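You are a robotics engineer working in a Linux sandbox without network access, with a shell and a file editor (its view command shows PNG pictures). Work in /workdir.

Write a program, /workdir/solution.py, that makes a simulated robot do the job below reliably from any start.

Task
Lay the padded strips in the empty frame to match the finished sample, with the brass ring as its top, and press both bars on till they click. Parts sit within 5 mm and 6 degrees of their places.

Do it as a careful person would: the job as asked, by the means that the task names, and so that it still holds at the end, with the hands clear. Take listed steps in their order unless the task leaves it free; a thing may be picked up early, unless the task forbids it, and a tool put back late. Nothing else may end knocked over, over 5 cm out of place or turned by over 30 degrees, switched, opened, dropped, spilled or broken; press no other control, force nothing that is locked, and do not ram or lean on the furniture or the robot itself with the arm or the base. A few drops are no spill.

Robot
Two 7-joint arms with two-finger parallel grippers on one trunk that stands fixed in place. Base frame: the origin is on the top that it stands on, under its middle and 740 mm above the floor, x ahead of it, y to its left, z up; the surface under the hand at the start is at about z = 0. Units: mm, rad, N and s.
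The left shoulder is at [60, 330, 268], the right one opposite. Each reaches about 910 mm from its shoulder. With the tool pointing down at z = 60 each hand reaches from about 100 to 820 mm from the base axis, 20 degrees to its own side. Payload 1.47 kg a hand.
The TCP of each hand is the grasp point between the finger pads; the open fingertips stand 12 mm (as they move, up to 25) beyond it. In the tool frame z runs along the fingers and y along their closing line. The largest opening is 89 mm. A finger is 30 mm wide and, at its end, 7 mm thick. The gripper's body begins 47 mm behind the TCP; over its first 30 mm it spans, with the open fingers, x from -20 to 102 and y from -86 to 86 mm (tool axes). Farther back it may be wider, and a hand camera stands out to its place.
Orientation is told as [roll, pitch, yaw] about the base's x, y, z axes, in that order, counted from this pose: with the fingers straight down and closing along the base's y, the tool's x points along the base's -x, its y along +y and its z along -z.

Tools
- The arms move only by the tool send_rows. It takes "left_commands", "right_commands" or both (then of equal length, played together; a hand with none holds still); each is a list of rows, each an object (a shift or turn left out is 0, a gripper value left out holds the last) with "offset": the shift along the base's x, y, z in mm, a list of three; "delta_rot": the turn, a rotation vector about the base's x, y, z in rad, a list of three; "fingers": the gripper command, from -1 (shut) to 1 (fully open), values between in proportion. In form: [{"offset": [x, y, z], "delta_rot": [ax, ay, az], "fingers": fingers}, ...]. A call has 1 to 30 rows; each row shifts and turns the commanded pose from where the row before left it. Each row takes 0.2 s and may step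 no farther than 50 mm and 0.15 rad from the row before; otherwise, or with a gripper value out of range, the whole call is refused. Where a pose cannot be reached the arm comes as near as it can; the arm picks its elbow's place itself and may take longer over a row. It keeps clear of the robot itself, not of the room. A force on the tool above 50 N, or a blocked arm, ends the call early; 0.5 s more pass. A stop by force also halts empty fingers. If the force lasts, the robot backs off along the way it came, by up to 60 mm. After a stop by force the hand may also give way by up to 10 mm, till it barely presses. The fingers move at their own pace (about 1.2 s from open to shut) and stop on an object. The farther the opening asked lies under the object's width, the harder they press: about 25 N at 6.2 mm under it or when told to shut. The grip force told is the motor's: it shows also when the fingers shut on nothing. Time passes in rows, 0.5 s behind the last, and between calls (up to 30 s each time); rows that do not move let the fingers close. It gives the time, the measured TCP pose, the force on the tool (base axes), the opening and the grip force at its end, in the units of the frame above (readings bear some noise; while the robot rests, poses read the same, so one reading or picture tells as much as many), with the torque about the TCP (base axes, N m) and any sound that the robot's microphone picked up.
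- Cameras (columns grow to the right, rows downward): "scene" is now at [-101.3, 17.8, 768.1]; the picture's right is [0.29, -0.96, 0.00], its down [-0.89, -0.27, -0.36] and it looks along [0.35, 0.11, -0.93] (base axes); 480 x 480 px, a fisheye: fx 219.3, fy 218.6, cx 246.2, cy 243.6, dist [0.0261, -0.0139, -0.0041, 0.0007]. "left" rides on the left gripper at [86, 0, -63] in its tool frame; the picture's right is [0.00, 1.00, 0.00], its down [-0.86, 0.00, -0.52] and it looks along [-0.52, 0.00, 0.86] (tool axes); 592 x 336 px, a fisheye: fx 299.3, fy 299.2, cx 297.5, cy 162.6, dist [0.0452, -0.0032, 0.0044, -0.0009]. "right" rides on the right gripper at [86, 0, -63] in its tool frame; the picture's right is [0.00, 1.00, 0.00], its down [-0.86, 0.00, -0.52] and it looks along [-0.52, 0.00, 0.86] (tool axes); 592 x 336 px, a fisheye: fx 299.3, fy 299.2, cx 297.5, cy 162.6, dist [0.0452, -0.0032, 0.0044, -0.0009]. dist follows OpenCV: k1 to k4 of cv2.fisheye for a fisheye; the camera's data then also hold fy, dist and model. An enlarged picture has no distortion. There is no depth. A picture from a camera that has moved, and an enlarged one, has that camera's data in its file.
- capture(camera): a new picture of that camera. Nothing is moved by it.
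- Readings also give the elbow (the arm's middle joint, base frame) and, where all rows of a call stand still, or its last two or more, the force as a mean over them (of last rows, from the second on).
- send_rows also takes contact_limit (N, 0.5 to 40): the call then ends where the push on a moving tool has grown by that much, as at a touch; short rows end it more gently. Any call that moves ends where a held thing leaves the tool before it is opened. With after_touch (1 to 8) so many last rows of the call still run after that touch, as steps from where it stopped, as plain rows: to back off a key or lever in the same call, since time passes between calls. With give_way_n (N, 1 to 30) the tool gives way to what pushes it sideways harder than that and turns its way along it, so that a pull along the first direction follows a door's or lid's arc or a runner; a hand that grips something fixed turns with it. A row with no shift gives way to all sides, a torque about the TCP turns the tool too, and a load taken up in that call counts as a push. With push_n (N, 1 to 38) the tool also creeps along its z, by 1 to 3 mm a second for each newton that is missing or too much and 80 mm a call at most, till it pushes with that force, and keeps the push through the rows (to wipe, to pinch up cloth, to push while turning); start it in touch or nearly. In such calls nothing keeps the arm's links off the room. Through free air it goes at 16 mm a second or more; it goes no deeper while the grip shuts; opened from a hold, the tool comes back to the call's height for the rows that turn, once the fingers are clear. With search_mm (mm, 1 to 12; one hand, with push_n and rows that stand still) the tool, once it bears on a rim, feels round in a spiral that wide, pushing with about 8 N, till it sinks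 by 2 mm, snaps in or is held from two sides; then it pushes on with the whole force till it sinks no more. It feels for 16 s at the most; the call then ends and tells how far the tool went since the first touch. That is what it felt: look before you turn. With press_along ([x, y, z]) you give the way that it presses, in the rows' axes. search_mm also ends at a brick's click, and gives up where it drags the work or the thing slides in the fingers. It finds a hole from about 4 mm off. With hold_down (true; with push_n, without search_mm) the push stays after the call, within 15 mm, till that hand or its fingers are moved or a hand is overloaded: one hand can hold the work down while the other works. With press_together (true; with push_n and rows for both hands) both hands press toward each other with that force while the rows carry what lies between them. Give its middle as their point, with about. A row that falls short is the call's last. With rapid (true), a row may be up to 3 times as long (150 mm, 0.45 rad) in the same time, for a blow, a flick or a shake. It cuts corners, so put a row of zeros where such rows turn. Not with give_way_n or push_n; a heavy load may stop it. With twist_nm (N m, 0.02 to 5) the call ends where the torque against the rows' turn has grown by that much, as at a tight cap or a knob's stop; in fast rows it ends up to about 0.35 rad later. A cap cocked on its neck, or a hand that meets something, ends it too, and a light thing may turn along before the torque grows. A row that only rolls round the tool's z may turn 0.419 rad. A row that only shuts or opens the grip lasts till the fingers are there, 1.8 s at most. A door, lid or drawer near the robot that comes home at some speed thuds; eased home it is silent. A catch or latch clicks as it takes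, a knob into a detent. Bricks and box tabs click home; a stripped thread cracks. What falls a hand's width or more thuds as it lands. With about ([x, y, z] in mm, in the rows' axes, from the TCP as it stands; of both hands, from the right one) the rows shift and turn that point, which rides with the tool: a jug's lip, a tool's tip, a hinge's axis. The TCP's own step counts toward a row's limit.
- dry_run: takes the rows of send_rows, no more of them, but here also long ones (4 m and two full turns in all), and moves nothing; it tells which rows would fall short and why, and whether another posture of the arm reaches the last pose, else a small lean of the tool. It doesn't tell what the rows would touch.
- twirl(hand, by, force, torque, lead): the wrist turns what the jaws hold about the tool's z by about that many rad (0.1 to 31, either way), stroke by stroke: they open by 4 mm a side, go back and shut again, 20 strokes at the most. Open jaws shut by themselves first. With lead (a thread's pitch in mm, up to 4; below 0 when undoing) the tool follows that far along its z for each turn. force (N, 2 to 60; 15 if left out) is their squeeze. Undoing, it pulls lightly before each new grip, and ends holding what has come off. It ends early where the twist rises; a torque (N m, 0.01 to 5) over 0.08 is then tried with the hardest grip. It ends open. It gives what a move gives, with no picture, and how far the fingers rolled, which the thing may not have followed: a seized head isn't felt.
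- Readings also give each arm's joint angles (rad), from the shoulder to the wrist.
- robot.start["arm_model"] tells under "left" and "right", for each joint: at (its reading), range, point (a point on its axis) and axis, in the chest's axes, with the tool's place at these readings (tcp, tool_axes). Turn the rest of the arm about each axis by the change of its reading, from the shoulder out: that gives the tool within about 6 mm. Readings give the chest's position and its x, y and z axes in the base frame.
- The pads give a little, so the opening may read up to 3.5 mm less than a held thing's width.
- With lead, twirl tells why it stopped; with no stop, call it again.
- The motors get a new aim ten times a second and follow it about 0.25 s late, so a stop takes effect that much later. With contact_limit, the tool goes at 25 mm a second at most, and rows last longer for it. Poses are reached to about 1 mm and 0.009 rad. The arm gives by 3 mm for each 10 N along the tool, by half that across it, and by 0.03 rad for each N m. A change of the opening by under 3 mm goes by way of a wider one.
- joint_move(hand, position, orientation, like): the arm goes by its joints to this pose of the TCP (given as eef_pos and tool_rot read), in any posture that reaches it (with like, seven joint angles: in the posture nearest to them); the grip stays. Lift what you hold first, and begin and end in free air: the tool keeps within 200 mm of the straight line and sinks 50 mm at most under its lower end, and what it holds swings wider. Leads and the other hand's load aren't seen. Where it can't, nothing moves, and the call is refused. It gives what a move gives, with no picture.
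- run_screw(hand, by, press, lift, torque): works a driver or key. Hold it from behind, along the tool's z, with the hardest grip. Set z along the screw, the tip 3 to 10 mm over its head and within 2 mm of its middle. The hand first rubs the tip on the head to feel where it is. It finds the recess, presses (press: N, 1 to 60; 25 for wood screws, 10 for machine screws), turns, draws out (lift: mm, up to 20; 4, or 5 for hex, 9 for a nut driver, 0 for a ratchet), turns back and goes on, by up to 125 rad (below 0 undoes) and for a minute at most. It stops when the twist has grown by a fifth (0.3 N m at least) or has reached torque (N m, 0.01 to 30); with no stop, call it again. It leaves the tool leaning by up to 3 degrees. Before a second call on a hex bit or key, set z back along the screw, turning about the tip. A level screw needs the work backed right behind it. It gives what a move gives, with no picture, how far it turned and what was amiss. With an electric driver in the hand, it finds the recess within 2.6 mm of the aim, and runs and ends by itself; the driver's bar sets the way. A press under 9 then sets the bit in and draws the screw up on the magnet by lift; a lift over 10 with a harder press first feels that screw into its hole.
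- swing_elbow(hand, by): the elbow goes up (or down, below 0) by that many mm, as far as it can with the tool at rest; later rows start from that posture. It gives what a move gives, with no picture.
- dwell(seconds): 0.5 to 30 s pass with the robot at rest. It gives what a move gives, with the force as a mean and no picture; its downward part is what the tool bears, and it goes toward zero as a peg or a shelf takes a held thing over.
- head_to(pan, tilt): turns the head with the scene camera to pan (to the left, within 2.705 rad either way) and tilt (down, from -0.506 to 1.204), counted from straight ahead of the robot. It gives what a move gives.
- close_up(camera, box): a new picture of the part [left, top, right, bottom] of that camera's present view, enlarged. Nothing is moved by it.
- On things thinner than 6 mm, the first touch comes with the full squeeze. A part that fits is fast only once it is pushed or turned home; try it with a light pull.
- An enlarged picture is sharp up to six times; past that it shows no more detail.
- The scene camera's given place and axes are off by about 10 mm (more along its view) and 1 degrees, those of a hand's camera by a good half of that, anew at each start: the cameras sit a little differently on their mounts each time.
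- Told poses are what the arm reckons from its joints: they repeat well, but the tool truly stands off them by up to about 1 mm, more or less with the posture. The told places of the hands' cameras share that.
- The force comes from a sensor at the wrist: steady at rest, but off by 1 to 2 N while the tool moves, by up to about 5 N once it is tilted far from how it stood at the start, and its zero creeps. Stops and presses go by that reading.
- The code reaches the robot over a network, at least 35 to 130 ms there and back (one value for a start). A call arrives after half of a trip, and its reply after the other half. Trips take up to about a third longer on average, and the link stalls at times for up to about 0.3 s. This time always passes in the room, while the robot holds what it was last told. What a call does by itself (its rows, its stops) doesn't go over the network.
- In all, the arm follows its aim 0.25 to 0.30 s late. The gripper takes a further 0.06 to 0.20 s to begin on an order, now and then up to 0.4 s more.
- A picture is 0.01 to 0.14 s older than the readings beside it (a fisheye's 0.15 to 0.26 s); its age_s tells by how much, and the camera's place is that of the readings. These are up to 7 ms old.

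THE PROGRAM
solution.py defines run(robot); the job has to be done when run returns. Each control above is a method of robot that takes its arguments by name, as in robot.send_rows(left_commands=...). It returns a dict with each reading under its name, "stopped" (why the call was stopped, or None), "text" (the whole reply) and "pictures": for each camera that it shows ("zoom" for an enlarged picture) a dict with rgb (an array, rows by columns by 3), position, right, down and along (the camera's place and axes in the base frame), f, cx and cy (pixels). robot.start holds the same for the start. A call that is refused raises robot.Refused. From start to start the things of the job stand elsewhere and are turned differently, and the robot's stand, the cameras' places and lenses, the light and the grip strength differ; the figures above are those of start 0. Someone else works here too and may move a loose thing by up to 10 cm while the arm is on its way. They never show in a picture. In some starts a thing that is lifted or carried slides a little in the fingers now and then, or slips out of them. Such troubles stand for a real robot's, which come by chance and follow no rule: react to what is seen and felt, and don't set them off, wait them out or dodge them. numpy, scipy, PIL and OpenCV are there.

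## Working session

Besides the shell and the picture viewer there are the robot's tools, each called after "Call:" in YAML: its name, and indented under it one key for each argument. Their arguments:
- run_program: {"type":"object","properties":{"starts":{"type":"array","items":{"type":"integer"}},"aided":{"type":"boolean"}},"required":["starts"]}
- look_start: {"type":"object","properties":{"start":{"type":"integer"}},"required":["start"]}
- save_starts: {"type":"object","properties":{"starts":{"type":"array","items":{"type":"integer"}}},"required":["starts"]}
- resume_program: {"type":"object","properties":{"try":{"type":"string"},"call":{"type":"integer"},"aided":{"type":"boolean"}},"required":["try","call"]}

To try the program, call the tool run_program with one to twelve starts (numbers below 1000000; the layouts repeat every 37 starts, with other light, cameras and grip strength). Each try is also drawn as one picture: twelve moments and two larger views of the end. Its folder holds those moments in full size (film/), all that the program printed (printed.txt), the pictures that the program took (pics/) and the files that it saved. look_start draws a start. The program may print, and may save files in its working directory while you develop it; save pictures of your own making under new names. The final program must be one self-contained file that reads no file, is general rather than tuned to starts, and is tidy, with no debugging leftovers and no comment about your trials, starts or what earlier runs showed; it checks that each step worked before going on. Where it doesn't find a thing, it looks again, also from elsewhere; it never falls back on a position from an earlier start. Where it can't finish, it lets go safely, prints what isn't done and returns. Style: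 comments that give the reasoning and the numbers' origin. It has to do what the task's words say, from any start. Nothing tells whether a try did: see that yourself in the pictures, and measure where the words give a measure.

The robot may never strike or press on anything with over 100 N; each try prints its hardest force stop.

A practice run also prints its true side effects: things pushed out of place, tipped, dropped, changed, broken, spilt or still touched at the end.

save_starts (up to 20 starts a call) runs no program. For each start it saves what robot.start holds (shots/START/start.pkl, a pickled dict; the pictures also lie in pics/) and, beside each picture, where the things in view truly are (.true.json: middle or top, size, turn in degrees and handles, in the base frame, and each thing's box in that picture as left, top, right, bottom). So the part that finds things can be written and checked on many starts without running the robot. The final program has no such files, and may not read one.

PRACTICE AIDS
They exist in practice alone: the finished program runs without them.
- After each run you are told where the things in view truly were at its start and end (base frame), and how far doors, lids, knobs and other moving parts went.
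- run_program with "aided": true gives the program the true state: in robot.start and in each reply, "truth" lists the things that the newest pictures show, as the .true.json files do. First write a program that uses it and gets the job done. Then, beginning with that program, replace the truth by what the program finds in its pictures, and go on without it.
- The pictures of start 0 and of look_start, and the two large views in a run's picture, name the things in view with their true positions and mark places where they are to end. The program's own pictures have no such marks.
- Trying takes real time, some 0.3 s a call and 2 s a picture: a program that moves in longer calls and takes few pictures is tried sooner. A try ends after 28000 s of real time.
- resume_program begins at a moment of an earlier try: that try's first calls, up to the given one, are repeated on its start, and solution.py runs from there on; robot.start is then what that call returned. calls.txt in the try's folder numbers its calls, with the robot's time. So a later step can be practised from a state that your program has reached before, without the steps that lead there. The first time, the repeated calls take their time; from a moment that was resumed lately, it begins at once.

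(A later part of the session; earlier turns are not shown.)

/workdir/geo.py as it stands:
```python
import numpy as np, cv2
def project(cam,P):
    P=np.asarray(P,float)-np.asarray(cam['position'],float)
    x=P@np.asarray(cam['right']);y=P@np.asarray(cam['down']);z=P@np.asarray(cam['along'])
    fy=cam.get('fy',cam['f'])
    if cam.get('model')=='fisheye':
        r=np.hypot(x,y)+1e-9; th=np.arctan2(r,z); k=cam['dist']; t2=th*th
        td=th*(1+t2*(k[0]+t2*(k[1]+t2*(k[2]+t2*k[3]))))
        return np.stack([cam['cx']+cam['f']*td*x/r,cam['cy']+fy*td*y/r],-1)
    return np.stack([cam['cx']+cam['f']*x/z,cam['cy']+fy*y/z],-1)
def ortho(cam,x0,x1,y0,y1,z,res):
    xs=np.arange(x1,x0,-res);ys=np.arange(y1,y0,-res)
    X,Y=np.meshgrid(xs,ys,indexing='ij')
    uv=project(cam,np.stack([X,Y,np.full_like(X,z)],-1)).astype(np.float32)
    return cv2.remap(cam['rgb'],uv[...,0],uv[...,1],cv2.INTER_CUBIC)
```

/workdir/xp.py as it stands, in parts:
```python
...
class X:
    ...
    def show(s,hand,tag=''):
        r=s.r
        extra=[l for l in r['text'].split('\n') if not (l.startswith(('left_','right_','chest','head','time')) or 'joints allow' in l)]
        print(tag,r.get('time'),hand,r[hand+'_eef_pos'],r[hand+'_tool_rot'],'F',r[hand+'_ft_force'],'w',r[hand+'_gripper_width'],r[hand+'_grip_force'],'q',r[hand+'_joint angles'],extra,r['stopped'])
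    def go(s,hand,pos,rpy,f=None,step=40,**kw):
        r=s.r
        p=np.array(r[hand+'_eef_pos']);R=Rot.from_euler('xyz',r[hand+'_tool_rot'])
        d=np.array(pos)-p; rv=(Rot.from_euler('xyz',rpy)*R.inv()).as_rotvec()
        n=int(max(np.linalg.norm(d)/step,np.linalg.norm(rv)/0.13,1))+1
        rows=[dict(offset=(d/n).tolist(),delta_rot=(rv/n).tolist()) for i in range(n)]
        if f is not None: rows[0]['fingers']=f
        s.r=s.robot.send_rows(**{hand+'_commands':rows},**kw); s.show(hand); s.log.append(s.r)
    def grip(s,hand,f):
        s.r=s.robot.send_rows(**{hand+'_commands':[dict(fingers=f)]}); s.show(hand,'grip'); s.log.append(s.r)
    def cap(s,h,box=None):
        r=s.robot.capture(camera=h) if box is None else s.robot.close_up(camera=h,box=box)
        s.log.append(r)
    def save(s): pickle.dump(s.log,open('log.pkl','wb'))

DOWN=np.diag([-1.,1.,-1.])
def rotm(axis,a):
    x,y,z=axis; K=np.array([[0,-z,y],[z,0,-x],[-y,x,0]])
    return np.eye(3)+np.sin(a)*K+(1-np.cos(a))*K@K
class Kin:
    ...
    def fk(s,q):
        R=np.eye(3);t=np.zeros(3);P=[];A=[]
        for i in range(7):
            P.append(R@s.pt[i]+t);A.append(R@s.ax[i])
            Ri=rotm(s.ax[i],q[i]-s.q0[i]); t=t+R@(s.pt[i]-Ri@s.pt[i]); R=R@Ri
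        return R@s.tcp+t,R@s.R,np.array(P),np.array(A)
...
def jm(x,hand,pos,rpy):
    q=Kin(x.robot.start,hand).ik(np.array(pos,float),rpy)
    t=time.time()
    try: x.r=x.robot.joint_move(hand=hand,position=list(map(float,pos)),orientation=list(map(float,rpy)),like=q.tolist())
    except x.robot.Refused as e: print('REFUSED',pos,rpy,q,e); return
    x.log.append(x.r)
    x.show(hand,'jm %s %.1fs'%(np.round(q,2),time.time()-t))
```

View /workdir/v/a.png

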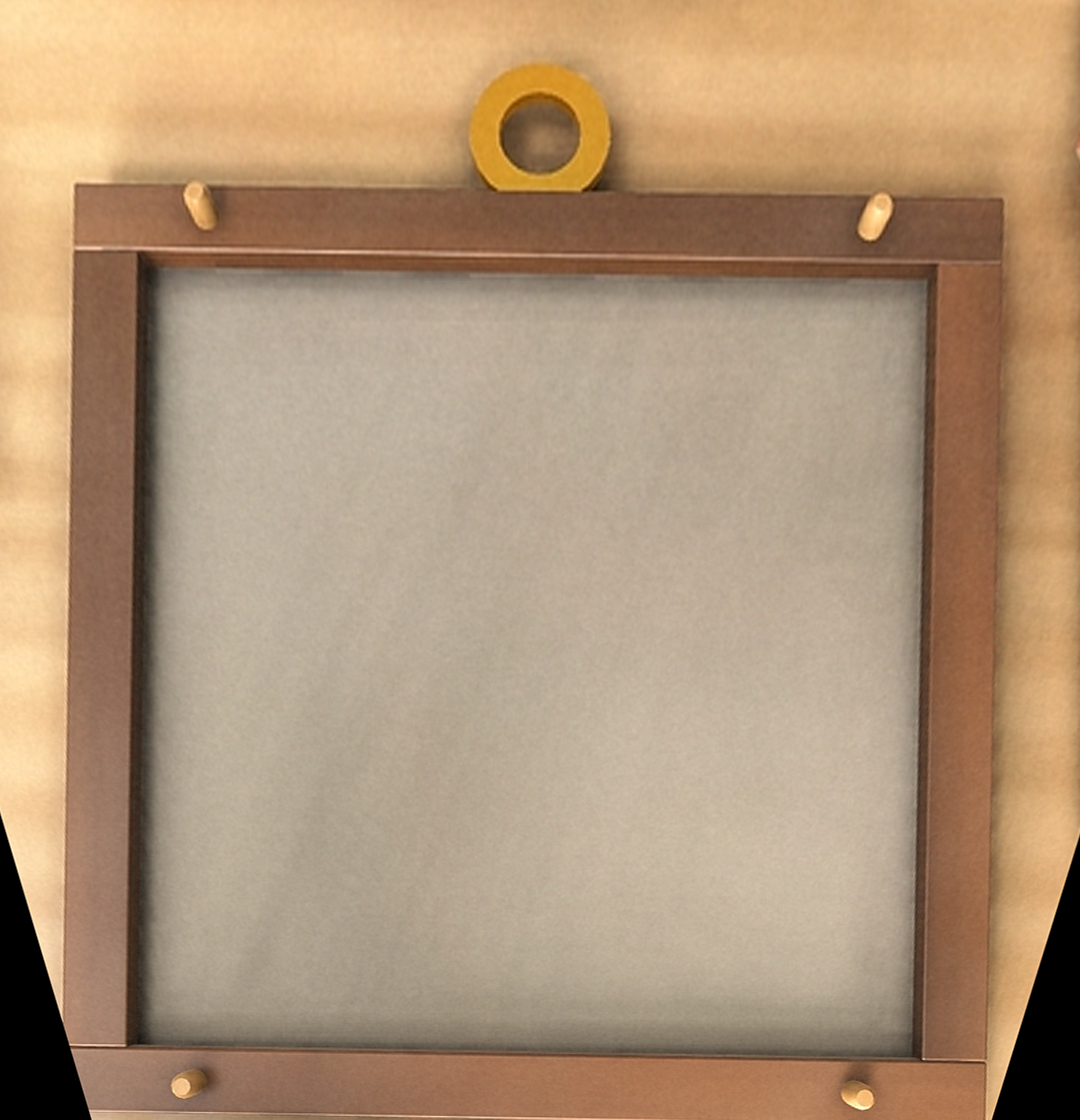

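```bash
cd /workdir; cat xp.py > solution.py; cat >> solution.py <<'E'
def run(robot):
    x=X(robot)
    h='left'
    jm(x,'right',[450,-200,325],[0,0,0])
    jm(x,h,[330,560,120],[0,0,1.57])
    jm(x,h,[560,440,120],[0,0,1.57])
    for w in [89,60,40,32,26,20,10,0]:
        x.go(h,[590,440,32],[0,0,1.57],f=w/44.5-1)
        x.grip(h,w/44.5-1)
        x.go(h,[590,440,5],[0,0,1.57],step=1.0,contact_limit=2)
        x.r=robot.dwell(seconds=0.5); x.show(h,'TOUCH %d'%w)
    x.go(h,[590,440,100],[0,0,1.57],f=-0.2)
    x.go(h,[437,552,100],[0,0,1.57])
    x.cap(h)
    x.go(h,[437,552,45],[0,0,1.57],step=15)
    x.cap(h)
    x.grip(h,-1)
    x.cap(h)
    x.go(h,[437,552,100],[0,0,1.57],step=15)
    x.cap(h); x.cap(h,[130,0,466,336])
    x.save()
E
```

```text
(no output)
```

Call:
run_program:
  starts: [0]

```text
start 0: the program ran to its end; ended at 50 s after 45 calls; force stops 0; side effects: patch strip13 is still touched; picture: runs/008_start0/film.png
truly, at the start (base frame, mm): patchwork frame middle [355.0, 225.0, 11.0], turned -91.0 degrees; long padded strip middle [592.0, 559.0, 9.0], turned -131.0 degrees; short padded strip middle [260.0, 447.0, 17.0], turned 169.0 degrees; short padded strip middle [293.0, 633.0, 17.0], turned -11.0 degrees; short padded strip middle [165.0, 275.0, 9.0], turned 121.0 degrees; long padded strip middle [167.0, 506.0, 9.0], turned -94.0 degrees; short padded strip middle [195.0, 377.0, 12.0], turned -145.0 degrees; short padded strip middle [380.0, 433.0, 17.0], turned 99.0 degrees; long padded strip middle [298.0, 553.0, 17.0], turned -39.0 degrees; short padded strip middle [437.0, 552.0, 17.0], turned -90.0 degrees; padded square middle [437.0, 428.0, 17.0], turned -90.0 degrees; short padded strip middle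 [149.0, -28.0, 13.0], turned -5.0 degrees; long padded strip middle [68.0, 164.0, 9.0], turned 141.0 degrees; long padded strip middle [293.0, -8.0, 17.0], turned -90.0 degrees; short padded strip middle [422.0, -57.0, 17.0], turned -13.0 degrees; long padded strip middle [397.0, -161.0, 17.0], turned -4.0 degrees
truly, at the end (base frame, mm): patchwork frame middle [355.0, 225.0, 11.0], turned -91.0 degrees; long padded strip middle [592.0, 559.0, 9.0], turned -131.0 degrees; short padded strip middle [260.0, 447.0, 17.0], turned 169.0 degrees; short padded strip middle [293.0, 633.0, 17.0], turned -11.0 degrees; short padded strip middle [165.0, 275.0, 9.0], turned 121.0 degrees; long padded strip middle [167.0, 506.0, 9.0], turned -94.0 degrees; short padded strip middle [380.0, 433.0, 17.0], turned 99.0 degrees; long padded strip middle [298.0, 553.0, 17.0], turned -39.0 degrees; short padded strip middle [437.0, 551.0, 72.0], turned -90.0 degrees; padded square middle [437.0, 428.0, 17.0], turned -90.0 degrees; short padded strip middle [149.0, -28.0, 13.0], turned -5.0 degrees; long padded strip middle [68.0, 164.0, 9.0], turned 141.0 degrees; long padded strip middle [293.0, -8.0, 17.0], turned -90.0 degrees; short padded strip middle [422.0, -57.0, 17.0], turned -13.0 degrees; long padded strip middle [397.0, -161.0, 17.0], turned -4.0 degrees; long padded strip middle [419.0, 63.0, 17.0], turned 23.0 degrees
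, 0.1, 1.0] w 9.6 0.1 q [-0.225, 0.517, 0.023, 1.95, -0.024, 0.675, -1.763] [] None
grip 36.8 left [590.3, 440.1, 31.3] [-0.002, -0.003, 1.566] F [-2.6, 0.4, 0.8] w 9.6 0.0 q [-0.225, 0.517, 0.023, 1.95, -0.024, 0.674, -1.763] [] None
 38.1 left [590.4, 439.9, 31.0] [-0.005, 0.0, 1.564] F [-0.8, 0.3, 0.3] w 9.6 0.0 q [-0.23, 0.517, 0.026, 1.951, -0.019, 0.668, -1.768] ["stopped in row 4 (left hand): the force on the tool changed by as much as was asked; the commanded pose now lies on the row's line, as far along as the tool got"] stopped in row 4 (left hand): the force on the tool changed by as much as was asked; the commanded pose now lies on the row's line, as far along as the tool got
TOUCH 10 39.1 left [590.2, 440.2, 31.4] [-0.005, -0.005, 1.569] F [-1.3, 0.9, 0.8] w 9.6 0.1 q [-0.225, 0.515, 0.023, 1.955, -0.024, 0.667, -1.759] [] None
 40.1 left [589.9, 439.9, 31.2] [-0.001, -0.002, 1.571] F [-2.3, -0.7, -0.1] w 0.0 19.9 q [-0.227, 0.515, 0.024, 1.951, -0.021, 0.674, -1.761] [] None
grip 40.9 left [590.0, 440.0, 31.4] [-0.001, -0.004, 1.571] F [-2.2, -0.8, 0.0] w 0.0 20.2 q [-0.225, 0.515, 0.023, 1.951, -0.023, 0.674, -1.759] [] None
 42.2 left [590.4, 440.2, 31.5] [-0.005, 0.0, 1.569] F [-0.4, 0.3, 0.3] w 0.0 20.6 q [-0.23, 0.515, 0.026, 1.953, -0.019, 0.668, -1.765] ["stopped in row 4 (left hand): the force on the tool changed by as much as was asked; the commanded pose now lies on the row's line, as far along as the tool got"] stopped in row 4 (left hand): the force on the tool changed by as much as was asked; the commanded pose now lies on the row's line, as far along as the tool got
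TOUCH 0 43.2 left [589.9, 440.0, 31.2] [0.0, 0.003, 1.572] F [-1.6, -0.1, 0.0] w 0.0 20.5 q [-0.23, 0.517, 0.026, 1.95, -0.017, 0.675, -1.763] [] None
 44.4 left [590.5, 440.0, 100.3] [0.009, -0.003, 1.573] F [0.4, 0.0, -0.2] w 36.0 0.1 q [-0.23, 0.394, 0.03, 1.908, -0.023, 0.85, -1.758] [] None
 46.0 left [436.5, 551.5, 99.7] [-0.002, 0.002, 1.574] F [-0.1, -0.1, -0.3] w 36.0 0.1 q [-0.452, 0.089, -0.08, 2.34, 0.014, 0.71, -2.11] [] None
 47.5 left [437.7, 551.8, 44.4] [0.002, 0.0, 1.569] F [-0.1, -0.1, 0.1] w 36.0 0.1 q [-0.454, 0.225, -0.075, 2.363, 0.03, 0.557, -2.124] [] None
grip 48.9 left [437.3, 552.4, 45.0] [0.003, 0.0, 1.566] F [0.1, 0.3, 0.5] w 19.6 24.7 q [-0.456, 0.225, -0.075, 2.361, 0.03, 0.559, -2.129] [] None
 50.4 left [436.8, 551.8, 99.7] [0.0, 0.0, 1.574] F [0.3, -0.2, -0.5] w 19.6 25.1 q [-0.452, 0.091, -0.08, 2.339, 0.01, 0.712, -2.107] [] None
```

```bash
cd /workdir; d=$(ls -d runs/* | tail -1); grep -E "TOUCH|grip|touch" $d/printed.txt | sed 's/ q \[[^]]*\]//' | cut -c1-260;  python3 - $d <<'E'
import cv2,numpy as np,glob,sys
d=sys.argv[1]
L=[cv2.imread(n) for n in sorted(glob.glob(d+'/pics/*zoom.png'))]
M=[cv2.imread(n) for n in sorted(glob.glob(d+'/pics/*left.png'))]
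cv2.imwrite('v/a.png',np.vstack([np.hstack(M[1:3]),np.hstack(M[3:5]),np.hstack([L[0],L[0]*0])]))
E
```

```text
grip 11.9 left [590.4, 441.2, 34.1] [-0.009, 0.011, 1.559] F [-2.0, 0.8, 3.4] w 88.8 0.0 [] None
TOUCH 89 14.3 left [589.4, 441.1, 33.2] [-0.005, 0.003, 1.564] F [-1.9, 0.5, 2.3] w 88.8 0.0 [] None
grip 16.1 left [589.5, 440.7, 32.5] [-0.004, 0.01, 1.566] F [-3.2, 1.3, 3.3] w 60.0 0.1 [] None
TOUCH 60 18.2 left [589.7, 440.2, 33.4] [0.002, -0.002, 1.566] F [-2.8, 1.1, 2.3] w 60.0 0.1 [] None
grip 20.0 left [590.2, 440.3, 32.9] [-0.003, 0.002, 1.566] F [-3.0, 0.5, 4.0] w 40.0 0.1 [] None
TOUCH 40 22.3 left [590.2, 440.4, 33.2] [-0.004, 0.002, 1.567] F [-2.8, 0.1, 2.2] w 40.0 0.1 [] None
grip 24.1 left [590.2, 440.1, 32.8] [-0.002, 0.005, 1.567] F [-3.2, 0.8, 3.0] w 32.0 0.0 [] None
TOUCH 32 26.3 left [589.9, 440.3, 33.3] [-0.002, 0.002, 1.569] F [-2.7, 0.1, 1.4] w 32.0 0.0 [] None
grip 28.6 left [590.2, 440.0, 33.0] [0.003, 0.004, 1.569] F [-3.4, 1.1, 3.2] w 26.4 0.1 [] None
TOUCH 26 30.8 left [590.7, 439.5, 34.1] [0.005, -0.003, 1.574] F [-2.3, 1.4, 2.2] w 26.4 0.1 [] None
grip 32.5 left [590.2, 439.3, 32.3] [-0.002, 0.0, 1.573] F [-1.7, 0.0, 2.8] w 19.6 0.1 [] None
TOUCH 20 35.0 left [589.3, 439.6, 31.0] [0.002, 0.002, 1.574] F [-1.6, 0.5, 0.6] w 19.6 0.0 [] None
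grip 36.8 left [590.3, 440.1, 31.3] [-0.002, -0.003, 1.566] F [-2.6, 0.4, 0.8] w 9.6 0.0 [] None
TOUCH 10 39.1 left [590.2, 440.2, 31.4] [-0.005, -0.005, 1.569] F [-1.3, 0.9, 0.8] w 9.6 0.1 [] None
grip 40.9 left [590.0, 440.0, 31.4] [-0.001, -0.004, 1.571] F [-2.2, -0.8, 0.0] w 0.0 20.2 [] None
TOUCH 0 43.2 left [589.9, 440.0, 31.2] [0.0, 0.003, 1.572] F [-1.6, -0.1, 0.0] w 0.0 20.5 [] None
grip 48.9 left [437.3, 552.4, 45.0] [0.003, 0.0, 1.566] F [0.1, 0.3, 0.5] w 19.6 24.7 [] None
```

View /workdir/v/a.png

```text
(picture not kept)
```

```bash
cd /workdir; cat xp.py > solution.py; cat >> solution.py <<'E'
def run(robot):
    x=X(robot)
    h='left'
    jm(x,'right',[450,-200,325],[0,0,0])
    jm(x,h,[355,225,150],[0,0,1.57])
    for w in [89,60,40,26,20,0]:
        x.go(h,[355,225,36],[0,0,1.57],f=w/44.5-1)
        x.grip(h,w/44.5-1)
        x.go(h,[355,225,10],[0,0,1.57],step=1.0,contact_limit=3)
        x.r=robot.dwell(seconds=0.5); x.show(h,'TOUCH %d'%w)
        x.go(h,[355,225,36],[0,0,1.57])
    x.go(h,[355,225,70],[0,0,1.57])
    for i in range(12):
        x.r=robot.send_rows(left_commands=[dict(offset=[0.25,0,0])]); x.show(h,'STEP')
        x.r=robot.dwell(seconds=0.5); x.show(h,'DWELL')
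    x.save()
E
```

```text
(no output)
```

Call:
run_program:
  starts: [0]

```text
start 0: the program ran to its end; ended at 69 s after 57 calls; force stops 0; side effects: none; picture: runs/009_start0/film.png
truly, at the start (base frame, mm): patchwork frame middle [355.0, 225.0, 11.0], turned -91.0 degrees; long padded strip middle [592.0, 559.0, 9.0], turned -131.0 degrees; short padded strip middle [260.0, 447.0, 17.0], turned 169.0 degrees; short padded strip middle [293.0, 633.0, 17.0], turned -11.0 degrees; short padded strip middle [165.0, 275.0, 9.0], turned 121.0 degrees; long padded strip middle [167.0, 506.0, 9.0], turned -94.0 degrees; short padded strip middle [195.0, 377.0, 12.0], turned -145.0 degrees; short padded strip middle [380.0, 433.0, 17.0], turned 99.0 degrees; long padded strip middle [298.0, 553.0, 17.0], turned -39.0 degrees; short padded strip middle [437.0, 552.0, 17.0], turned -90.0 degrees; padded square middle [437.0, 428.0, 17.0], turned -90.0 degrees; short padded strip middle [149.0, -28.0, 13.0], turned -5.0 degrees; long padded strip middle [68.0, 164.0, 9.0], turned 141.0 degrees; long padded strip middle [293.0, -8.0, 17.0], turned -90.0 degrees; short padded strip middle [422.0, -57.0, 17.0], turned -13.0 degrees; long padded strip middle [397.0, -161.0, 17.0], turned -4.0 degrees
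truly, at the end (base frame, mm): patchwork frame middle [355.0, 225.0, 11.0], turned -91.0 degrees; long padded strip middle [592.0, 559.0, 9.0], turned -131.0 degrees; short padded strip middle [260.0, 447.0, 17.0], turned 169.0 degrees; short padded strip middle [293.0, 633.0, 17.0], turned -11.0 degrees; short padded strip middle [165.0, 275.0, 9.0], turned 121.0 degrees; long padded strip middle [167.0, 506.0, 9.0], turned -94.0 degrees; short padded strip middle [195.0, 377.0, 12.0], turned -145.0 degrees; short padded strip middle [380.0, 433.0, 17.0], turned 99.0 degrees; long padded strip middle [298.0, 553.0, 17.0], turned -39.0 degrees; short padded strip middle [437.0, 552.0, 17.0], turned -90.0 degrees; padded square middle [437.0, 428.0, 17.0], turned -90.0 degrees; short padded strip middle [149.0, -28.0, 13.0], turned -5.0 degrees; long padded strip middle [68.0, 164.0, 9.0], turned 141.0 degrees; long padded strip middle [293.0, -8.0, 17.0], turned -90.0 degrees; short padded strip middle [422.0, -57.0, 17.0], turned -13.0 degrees; long padded strip middle [397.0, -161.0, 17.0], turned -4.0 degrees
9 q [0.328, -0.209, 0.016, 2.787, 0.002, 0.567, -1.225] [] None
STEP 55.2 left [355.9, 225.0, 70.2] [0.003, -0.004, 1.576] F [0.2, -0.3, -0.1] w 0.0 18.3 q [0.328, -0.209, 0.016, 2.787, 0.002, 0.567, -1.225] [] None
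DWELL 56.2 left [355.9, 225.0, 70.2] [0.003, -0.004, 1.576] F [0.2, -0.3, 0.0] w 0.0 18.3 q [0.328, -0.209, 0.016, 2.787, 0.002, 0.567, -1.225] [] None
STEP 57.0 left [355.9, 225.0, 70.2] [0.003, -0.004, 1.576] F [0.1, -0.3, -0.2] w 0.0 18.3 q [0.328, -0.209, 0.016, 2.787, 0.002, 0.567, -1.225] [] None
DWELL 58.0 left [355.9, 225.0, 70.2] [0.003, -0.004, 1.576] F [0.1, -0.1, -0.3] w 0.0 18.6 q [0.328, -0.209, 0.016, 2.787, 0.002, 0.567, -1.225] [] None
STEP 58.8 left [356.8, 225.6, 70.2] [0.003, -0.004, 1.576] F [0.3, -0.2, 0.0] w 0.0 18.7 q [0.326, -0.206, 0.014, 2.786, 0.002, 0.567, -1.227] [] None
DWELL 59.9 left [356.6, 225.6, 70.2] [0.003, -0.004, 1.576] F [-0.3, -0.2, -0.2] w 0.0 18.1 q [0.326, -0.206, 0.014, 2.786, 0.002, 0.567, -1.225] [] None
STEP 60.7 left [356.6, 225.5, 70.2] [0.003, -0.004, 1.576] F [0.0, -0.3, -0.2] w 0.0 18.4 q [0.326, -0.206, 0.014, 2.786, 0.002, 0.567, -1.225] [] None
DWELL 61.7 left [356.6, 225.5, 70.2] [0.003, -0.004, 1.576] F [0.1, -0.3, 0.0] w 0.0 18.1 q [0.326, -0.206, 0.014, 2.786, 0.002, 0.567, -1.225] [] None
STEP 62.5 left [356.6, 225.5, 70.2] [0.003, -0.004, 1.576] F [-0.2, -0.1, -0.3] w 0.0 17.8 q [0.326, -0.206, 0.014, 2.786, 0.002, 0.567, -1.225] [] None
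DWELL 63.6 left [356.6, 225.5, 70.2] [0.003, -0.004, 1.576] F [-0.1, -0.3, -0.2] w 0.0 18.6 q [0.326, -0.206, 0.014, 2.786, 0.002, 0.567, -1.225] [] None
STEP 64.3 left [356.6, 225.5, 70.2] [0.003, -0.004, 1.576] F [0.1, -0.3, -0.1] w 0.0 17.9 q [0.326, -0.206, 0.014, 2.786, 0.002, 0.567, -1.225] [] None
DWELL 65.4 left [356.6, 225.5, 70.2] [0.003, -0.004, 1.576] F [0.0, -0.3, -0.2] w 0.0 18.1 q [0.326, -0.206, 0.014, 2.786, 0.002, 0.567, -1.225] [] None
STEP 66.2 left [356.7, 225.5, 70.2] [0.003, -0.004, 1.576] F [-0.1, -0.3, 0.1] w 0.0 18.3 q [0.326, -0.206, 0.014, 2.786, 0.002, 0.567, -1.225] [] None
DWELL 67.2 left [356.6, 225.5, 70.2] [0.003, -0.004, 1.576] F [0.1, -0.2, 0.1] w 0.0 18.2 q [0.326, -0.206, 0.014, 2.786, 0.002, 0.567, -1.225] [] None
STEP 68.0 left [357.7, 225.5, 70.1] [0.003, -0.004, 1.576] F [-0.2, -0.2, -0.1] w 0.0 18.8 q [0.326, -0.202, 0.012, 2.782, 0.0, 0.567, -1.227] [] None
DWELL 69.1 left [357.6, 225.5, 70.0] [0.003, -0.004, 1.576] F [-0.1, 0.1, -0.2] w 0.0 17.9 q [0.326, -0.202, 0.014, 2.782, 0.0, 0.567, -1.227] [] None
```

```bash
cd /workdir; d=$(ls -d runs/* | tail -1); grep -E "TOUCH" $d/printed.txt | sed 's/ q \[[^]]*\]//' | cut -c1-160
```

```text
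TOUCH 89 14.8 left [355.7, 225.0, 18.8] [-0.002, 0.0, 1.565] F [0.0, -0.2, 0.5] w 88.8 0.0 [] None
TOUCH 60 21.6 left [355.8, 224.7, 27.3] [-0.002, 0.0, 1.574] F [0.2, -0.2, 0.1] w 60.0 0.0 [] None
TOUCH 40 27.4 left [355.2, 225.3, 30.6] [-0.003, 0.0, 1.566] F [-0.1, 0.0, 0.3] w 40.0 0.4 [] None
TOUCH 26 33.0 left [355.4, 225.0, 31.5] [-0.003, 0.0, 1.574] F [0.0, -0.2, 0.4] w 26.0 0.0 [] None
TOUCH 20 39.1 left [356.1, 224.9, 32.0] [0.007, -0.005, 1.567] F [0.0, 0.0, 0.5] w 20.4 0.0 [] None
TOUCH 0 45.0 left [355.6, 225.2, 30.8] [0.003, 0.004, 1.567] F [0.0, -0.1, 0.4] w 0.0 17.8 [] None
```

```bash
cd /workdir; cat >> xp.py <<'E'
def jq(x,hand,q):
    k=Kin(x.robot.start,hand); q=np.array(q,float)
    p,R,_,_=k.fk(q); rpy=Rot.from_matrix(R@DOWN).as_euler('xyz')
    t=time.time()
    try: x.r=x.robot.joint_move(hand=hand,position=p.tolist(),orientation=rpy.tolist(),like=q.tolist())
    except x.robot.Refused as e: print('REFUSED',p,rpy,q,e); return
    x.log.append(x.r)
    x.show(hand,'jq %s %.1fs'%(np.round(q,2),time.time()-t))
E
cat xp.py > solution.py; cat >> solution.py <<'E'
def run(robot):
    x=X(robot)
    def snap(h,box=None):
        x.cap(h,box); x.log[-1]['q']={a:x.r[a+'_joint angles'] for a in ('left','right')}
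        print('truth',[(t['name'],t['centre'],t['size'],t['yaw'],t['tilt']) for t in x.log[-1].get('truth',[]) if 'strip' not in t['name']], len(x.log[-1].get('truth',[])))
    jq(x,'right',[0.6,0,0,0.6,0,0.5,0])
    jq(x,'left',[0.6,0,0,0.6,0,0.5,0])
    x.r=robot.head_to(pan=0.0,tilt=1.1)
    snap('scene'); snap('scene',[130,100,360,330])
    jm(x,'left',[400,330,120],[0,0,1.57])
    # right camera looks sideways at the left arm and the pole
    jm(x,'right',[380,-200,330],[0,-0.9,1.8])
    snap('right'); snap('scene')
    jm(x,'right',[300,-200,250],[0,-0.7,2.6])
    snap('right')
    jm(x,'right',[560,-250,150],[0,-0.7,1.5])
    snap('right')
    jm(x,'right',[500,-200,100],[0,0,0.5])
    snap('right'); snap('right',[250,50,350,150])
    jm(x,'right',[400,-330,120],[0,0,3.14])
    jm(x,'left',[380,200,330],[0,-0.9,-1.8])
    snap('left'); snap('scene')
    x.save()
E
```

```text
(no output)
```

Call:
run_program:
  starts: [16]
  aided: true

```text
start 16: the program ran to its end; ended at 29 s after 20 calls; force stops 0; side effects: none; picture: runs/010_start16/film.png
truly, at the start (base frame, mm): patchwork frame middle [367.0, 80.0, 11.0], turned -90.0 degrees; long padded strip middle [169.0, 385.0, 9.0], turned 86.0 degrees; short padded strip middle [202.0, 38.0, 9.0], turned -113.0 degrees; short padded strip middle [302.0, 436.0, 17.0], turned -103.0 degrees; short padded strip middle [303.0, 309.0, 17.0], turned -110.0 degrees; long padded strip middle [372.0, 440.0, 17.0], turned -89.0 degrees; short padded strip middle [581.0, 215.0, 9.0], turned -174.0 degrees; short padded strip middle [419.0, 461.0, 17.0], turned -89.0 degrees; long padded strip middle [423.0, 317.0, 17.0], turned -89.0 degrees; short padded strip middle [468.0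, 432.0, 17.0], turned -89.0 degrees; padded square middle [194.0, 230.0, 9.0], turned -172.0 degrees; short padded strip middle [402.0, -163.0, 17.0], turned 103.0 degrees; long padded strip middle [378.0, -321.0, 17.0], turned 119.0 degrees; long padded strip middle [154.0, -414.0, 9.0], turned 12.0 degrees; short padded strip middle [300.0, -388.0, 13.0], turned 73.0 degrees; long padded strip middle [212.0, -121.0, 16.0], turned -131.0 degrees
truly, at the end (base frame, mm): patchwork frame middle [367.0, 80.0, 11.0], turned -90.0 degrees; long padded strip middle [169.0, 385.0, 9.0], turned 86.0 degrees; short padded strip middle [202.0, 38.0, 9.0], turned -113.0 degrees; short padded strip middle [302.0, 436.0, 17.0], turned -103.0 degrees; short padded strip middle [303.0, 309.0, 17.0], turned -110.0 degrees; long padded strip middle [372.0, 440.0, 17.0], turned -89.0 degrees; short padded strip middle [581.0, 215.0, 9.0], turned -174.0 degrees; short padded strip middle [419.0, 461.0, 17.0], turned -89.0 degrees; long padded strip middle [423.0, 317.0, 17.0], turned -89.0 degrees; short padded strip middle [468.0, 432.0, 17.0], turned -89.0 degrees; padded square middle [194.0, 230.0, 9.0], turned -172.0 degrees; short padded strip middle [402.0, -163.0, 17.0], turned 103.0 degrees; long padded strip middle [378.0, -321.0, 17.0], turned 119.0 degrees; long padded strip middle [154.0, -414.0, 9.0], turned 12.0 degrees; short padded strip middle [300.0, -388.0, 13.0], turned 73.0 degrees; long padded strip middle [212.0, -121.0, 16.0], turned -131.0 degrees
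 q [0.04, -0.271, -0.042, 2.663, -0.016, 0.745, -1.56] [] None
jm [-0.17 -0.34  0.    2.27  0.81  1.63  1.04] 3.3s 15.0 right [379.6, -199.9, 329.8] [0.002, -0.901, 1.796] F [-0.9, -2.4, 0.2] w 88.8 0.0 q [-0.15, -0.346, -0.016, 2.278, 0.808, 1.63, 1.049] [] None
truth [('patchwork frame', [367.0, 80.0, 11.0], [225.0, 256.0, 22.0], -90.0, 0), ('padded square', [194.0, 230.0, 9.0], [32.0, 32.0, 18.0], -172.0, 0)] 16
truth [('patchwork frame', [367.0, 80.0, 11.0], [225.0, 256.0, 22.0], -90.0, 0), ('padded square', [194.0, 230.0, 9.0], [32.0, 32.0, 18.0], -172.0, 0)] 16
jm [ 0.12 -0.26  0.    2.3   0.41  1.68  0.58] 1.8s 16.5 right [299.4, -200.4, 249.9] [0.004, -0.698, 2.6] F [-0.2, -0.7, 1.2] w 88.8 0.1 q [0.115, -0.264, 0.005, 2.3, 0.407, 1.682, 0.583] [] None
truth [('patchwork frame', [367.0, 80.0, 11.0], [225.0, 256.0, 22.0], -90.0, 0), ('padded square', [194.0, 230.0, 9.0], [32.0, 32.0, 18.0], -172.0, 0)] 16
jm [-0.1   0.25  0.    2.06  0.84  1.04  1.02] 1.7s 18.1 right [560.2, -249.7, 149.9] [0.005, -0.701, 1.501] F [-0.5, -2.5, 0.6] w 88.8 0.0 q [-0.093, 0.257, -0.01, 2.054, 0.84, 1.054, 1.019] [] None
truth [('patchwork frame', [367.0, 80.0, 11.0], [225.0, 256.0, 22.0], -90.0, 0), ('padded square', [194.0, 230.0, 9.0], [32.0, 32.0, 18.0], -172.0, 0)] 16
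jm [ 0.29  0.15  0.    2.26 -0.    0.73  2.93] 3.3s 21.1 right [499.5, -200.2, 99.9] [0.0, 0.001, 0.503] F [0.0, -0.5, -0.1] w 88.8 0.0 q [0.38, 0.152, -0.094, 2.258, 0.021, 0.735, 2.909] [] None
truth [('patchwork frame', [367.0, 80.0, 11.0], [225.0, 256.0, 22.0], -90.0, 0), ('padded square', [194.0, 230.0, 9.0], [32.0, 32.0, 18.0], -172.0, 0)] 16
truth [('patchwork frame', [367.0, 80.0, 11.0], [225.0, 256.0, 22.0], -90.0, 0), ('padded square', [194.0, 230.0, 9.0], [32.0, 32.0, 18.0], -172.0, 0)] 16
jm [ 0.   -0.27  0.    2.66  0.    0.75  0.  ] 3.5s 25.3 right [400.0, -329.7, 119.9] [0.003, 0.002, 3.138] F [-0.1, 0.0, -0.2] w 88.8 0.0 q [0.023, -0.265, -0.021, 2.658, -0.014, 0.747, 0.016] [] None
jm [-0.17 -0.34  0.    2.27  0.81  1.64  1.04] 3.8s 29.1 left [379.7, 199.9, 329.9] [-0.002, -0.899, -1.799] F [0.0, 0.0, -0.3] w 88.8 0.0 q [-0.173, -0.342, 0.005, 2.272, 0.808, 1.637, 1.045] [] None
truth [('patchwork frame', [367.0, 80.0, 11.0], [225.0, 256.0, 22.0], -90.0, 0), ('padded square', [194.0, 230.0, 9.0], [32.0, 32.0, 18.0], -172.0, 0)] 16
truth [('patchwork frame', [367.0, 80.0, 11.0], [225.0, 256.0, 22.0], -90.0, 0), ('padded square', [194.0, 230.0, 9.0], [32.0, 32.0, 18.0], -172.0, 0)] 16
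```

```bash
cd /workdir; d=$(ls -d runs/* | tail -1); ls $d/pics/*.png | xargs -n1 basename | tr '\n' ' '; python3 - $d <<'E'
import cv2,numpy as np,glob,sys
d=sys.argv[1]
g=lambda p:[cv2.imread(n) for n in sorted(glob.glob(d+'/pics/*'+p+'.png'))]
S=g('scene');R=g('right');L=g('left');Z=g('zoom')
top=np.hstack([S[1],Z[0],S[2]]); top=cv2.resize(top,(1184,395))
cv2.imwrite('v/a.png',np.vstack([top,np.hstack(R[1:3]),np.hstack([R[3],L[-1]])]))
E
```

```text
000_left.png 000_right.png 000_scene.png 005_scene.png 006_zoom.png 010_right.png 011_scene.png 013_right.png 015_right.png 018_right.png 019_zoom.png 023_left.png 024_scene.png 
```

View /workdir/v/a.png

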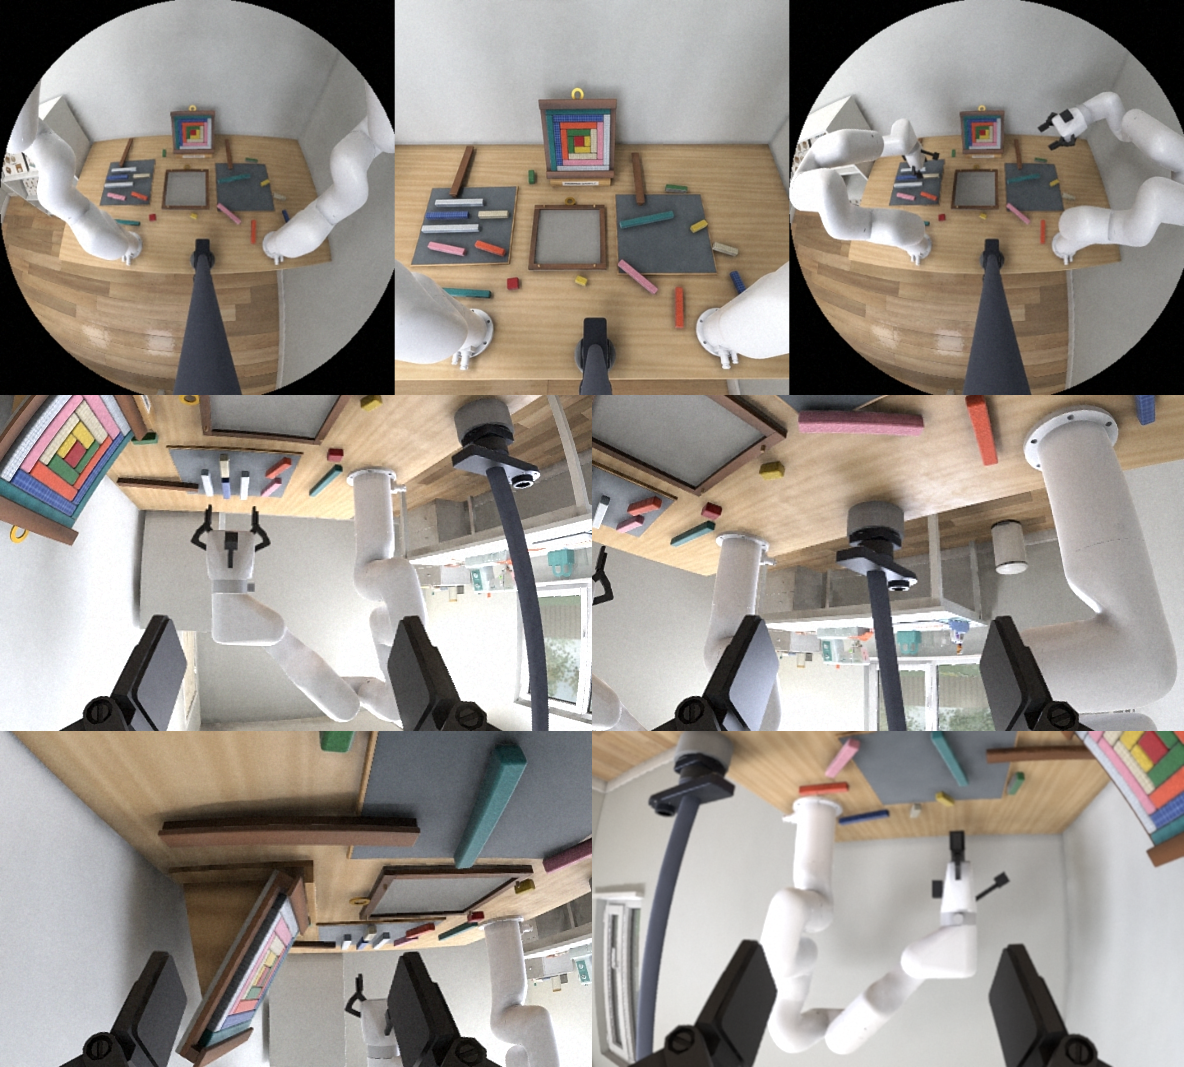

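```bash
cd /workdir; cat > t_arm.py <<'E'
import cv2,numpy as np,pickle
from geo import *
from xp import *
st=pickle.load(open('shots/16/start.pkl','rb'))
L=[r for r in pickle.load(open('runs/010_start16/log.pkl','rb')) if 'q' in r]
# link, from, to, radius  (zero posture, relative to the shoulder; y>0 inward)
LINKS=[(0,(0,0,-268),(0,0,-60),50),(1,(0,0,0),(0,10,0),55),(2,(0,75,0),(0,60,100),52),(2,(0,60,100),(0,0,170),50),
 (3,(0,0,170),(52,0,293),52),(4,(52,-70,293),(-15,-55,390),48),(4,(-15,-55,390),(-25,0,460),46),(5,(-25,0,460),(-25,-10,635),45),(5,(-25,-10,635),(-25,-50,635),45),
 (6,(-25,0,635),(-101,0,635),45),(6,(-101,0,635),(-101,0,740),42)]
def spheres(k,q,side):
    Rs=[np.eye(3)];ts=[np.zeros(3)]
    P0=k.fk(np.zeros(7))[2];A0=k.fk(np.zeros(7))[3]
    R=np.eye(3);t=np.zeros(3)
    for i in range(7):
        Ri=rotm(A0[i],q[i]); t=t+R@(P0[i]-Ri@P0[i]); R=R@Ri; Rs.append(R);ts.append(t)
    out=[]
    for l,a,b,r in LINKS:
        for f in np.linspace(0,1,4):
            p=(np.array(a)*(1-f)+np.array(b)*f)*[1,side,1]+P0[0]
            out.append((Rs[l]@p+ts[l],r))
    p,Rt,_,_=k.fk(q)
    for c,r in [((0,0,-75),35),((0,0,-110),40),((90,0,-68),18),((60,0,-100),8),((-38,0,-90),20),((0,70,-55),16),((0,-70,-55),16)]:
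        out.append((p+Rt@np.array(c,float),r))
    return out
ims=[]
for i in [2,3,4,8,9]:
    r=L[i]; name,c=list(r['pictures'].items())[0]; im=c['rgb'][...,::-1].copy()
    im=cv2.resize(im,None,fx=1.3,fy=1.3)
    S=[]
    for h,side in(('right',1),('left',-1)): S+=spheres(Kin(st,h),r['q'][h],side)
    S+=[(np.array([0,0,20.]),40),(np.array([0,0,90.]),30),(np.array([40,0,110.]),20),(np.array([-60,0,110.]),20)]+[(np.array([-12.,0,z]),16) for z in range(150,700,80)]
    for p,rad in S:
        d=np.linalg.norm(p-c['position'])
        if d<150: continue
        v=(p-c['position'])/d; a=np.cross(v,[0.1,0.2,1]);a/=np.linalg.norm(a);b=np.cross(v,a)
        th=np.linspace(0,6.3,24)[:,None]
        uv=project(c,p+rad*(np.cos(th)*a+np.sin(th)*b))*1.3
        cv2.polylines(im,[uv.astype(np.int32)],True,(0,0,255),1)
    ims.append(im)
a=np.hstack([ims[0],ims[3]]); b=np.hstack([ims[1],ims[4]]); b=np.pad(b,((0,0),(0,a.shape[1]-b.shape[1]),(0,0)))
cv2.imwrite('v/a.png',np.vstack([a,b]))
E
python3 t_arm.py
```

```text
(no output)
```

View /workdir/v/a.png

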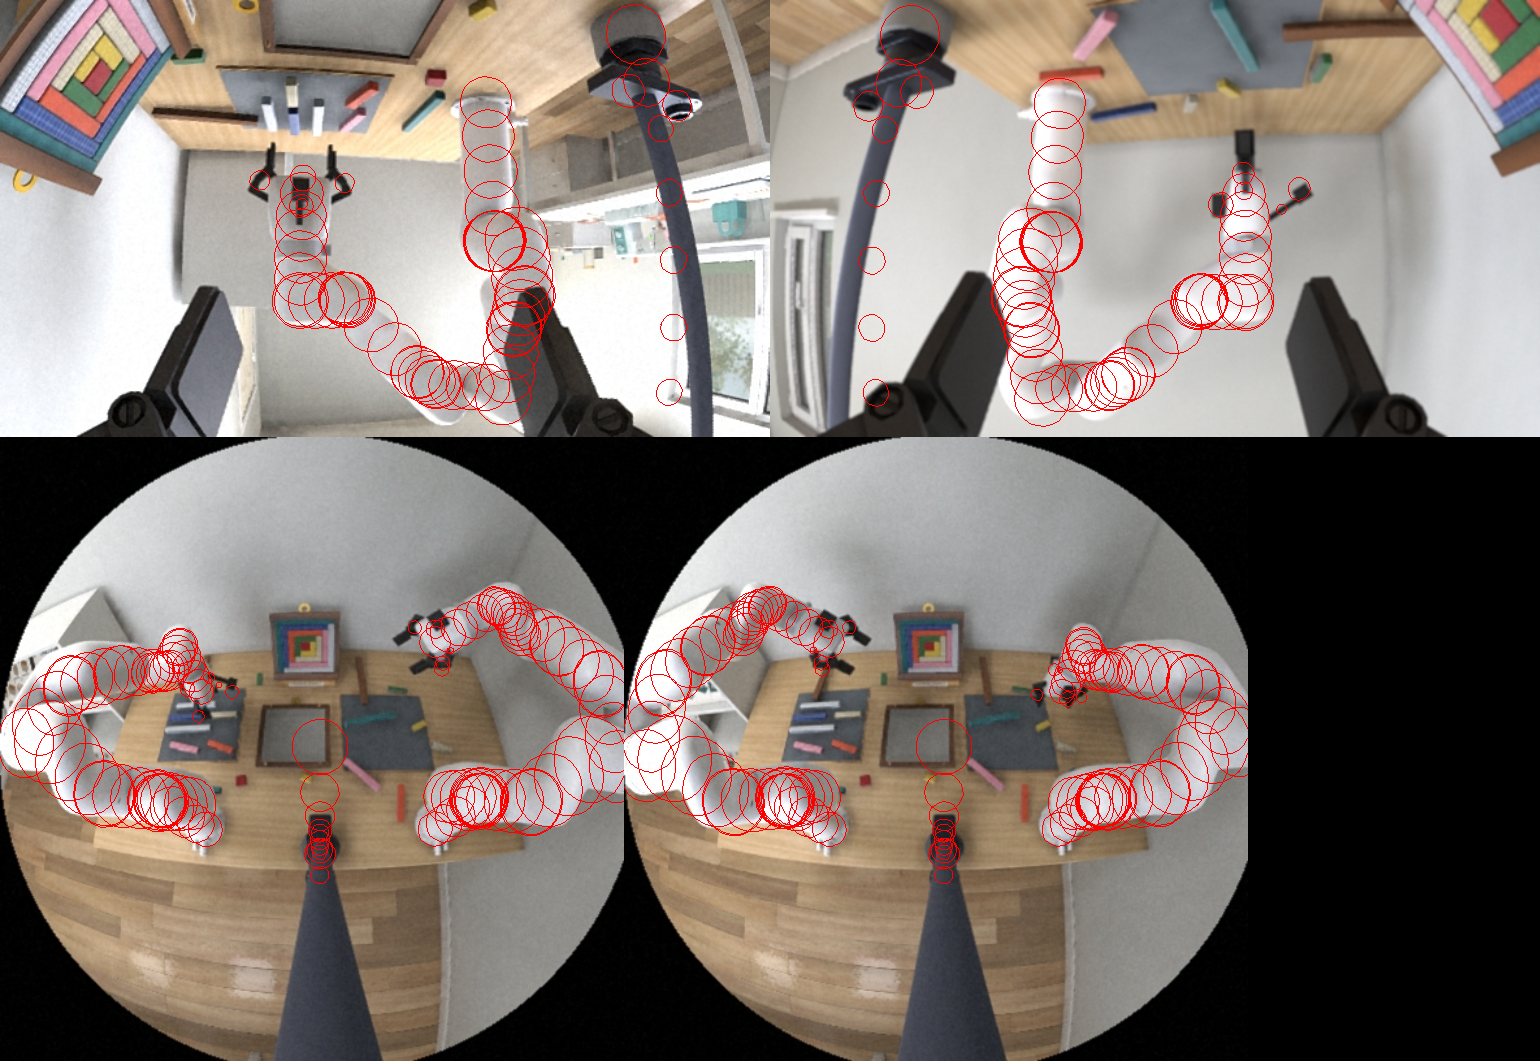

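```bash
cd /workdir; cat xp.py > solution.py; cat >> solution.py <<'E'
def run(robot):
    x=X(robot); x.show=lambda h,t='': print(t,[l for l in x.r['text'].split('\n') if 'leant' in l or 'stop' in l]) if ('leant' in x.r['text'] or x.r['stopped']) else None
    fr=[t for t in robot.start['truth'] if 'frame' in t['name']][0]
    def snap(h,box=None):
        x.cap(h,box)
    for h in ('right','left'): jq(x,h,[0.8,-0.1,0,0.6,0,0.5,0])
    x.r=robot.head_to(pan=0.0,tilt=1.1)
    robot.dwell(seconds=0.5)
    snap('scene')
    from_y=fr['centre'][1]
    snap('scene',[60,140,260,340]); snap('scene',[146,100,346,300]); snap('scene',[232,140,432,340])
    c=x.log[-4]['pictures']['scene']
    P=np.array([640,from_y,140.])-c['position']; X_,Y_,Z_=P@c['right'],P@c['down'],P@c['along']; r=np.hypot(X_,Y_); th=np.arctan2(r,Z_)
    u,v=c['cx']+c['f']*th*X_/r,c['cy']+c['f']*th*Y_/r
    snap('scene',[int(u-45),int(v-45),int(u+45),int(v+45)])
    h='left' if from_y>0 else 'right'
    cx,cy=fr['centre'][:2]
    az=np.arctan2(cy-(330 if h=='left' else -330),cx-60)
    for k,(psi,z) in enumerate([(0.5,220),(1.6,140),(2.8,200),(4.0,140),(5.3,200)]):
        yaw=az+psi
        d=np.array([np.cos(yaw),np.sin(yaw)])
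        p=np.array([cx,cy])+d*(86-(z+50)*0.42)
        jm(x,h,[p[0],p[1],z],[0,0,(yaw+np.pi)%(2*np.pi)-np.pi])
        robot.dwell(seconds=0.5)
        snap(h)
    for r in x.log:
        r.pop('text',None)
    x.save()
E
```

```text
(no output)
```

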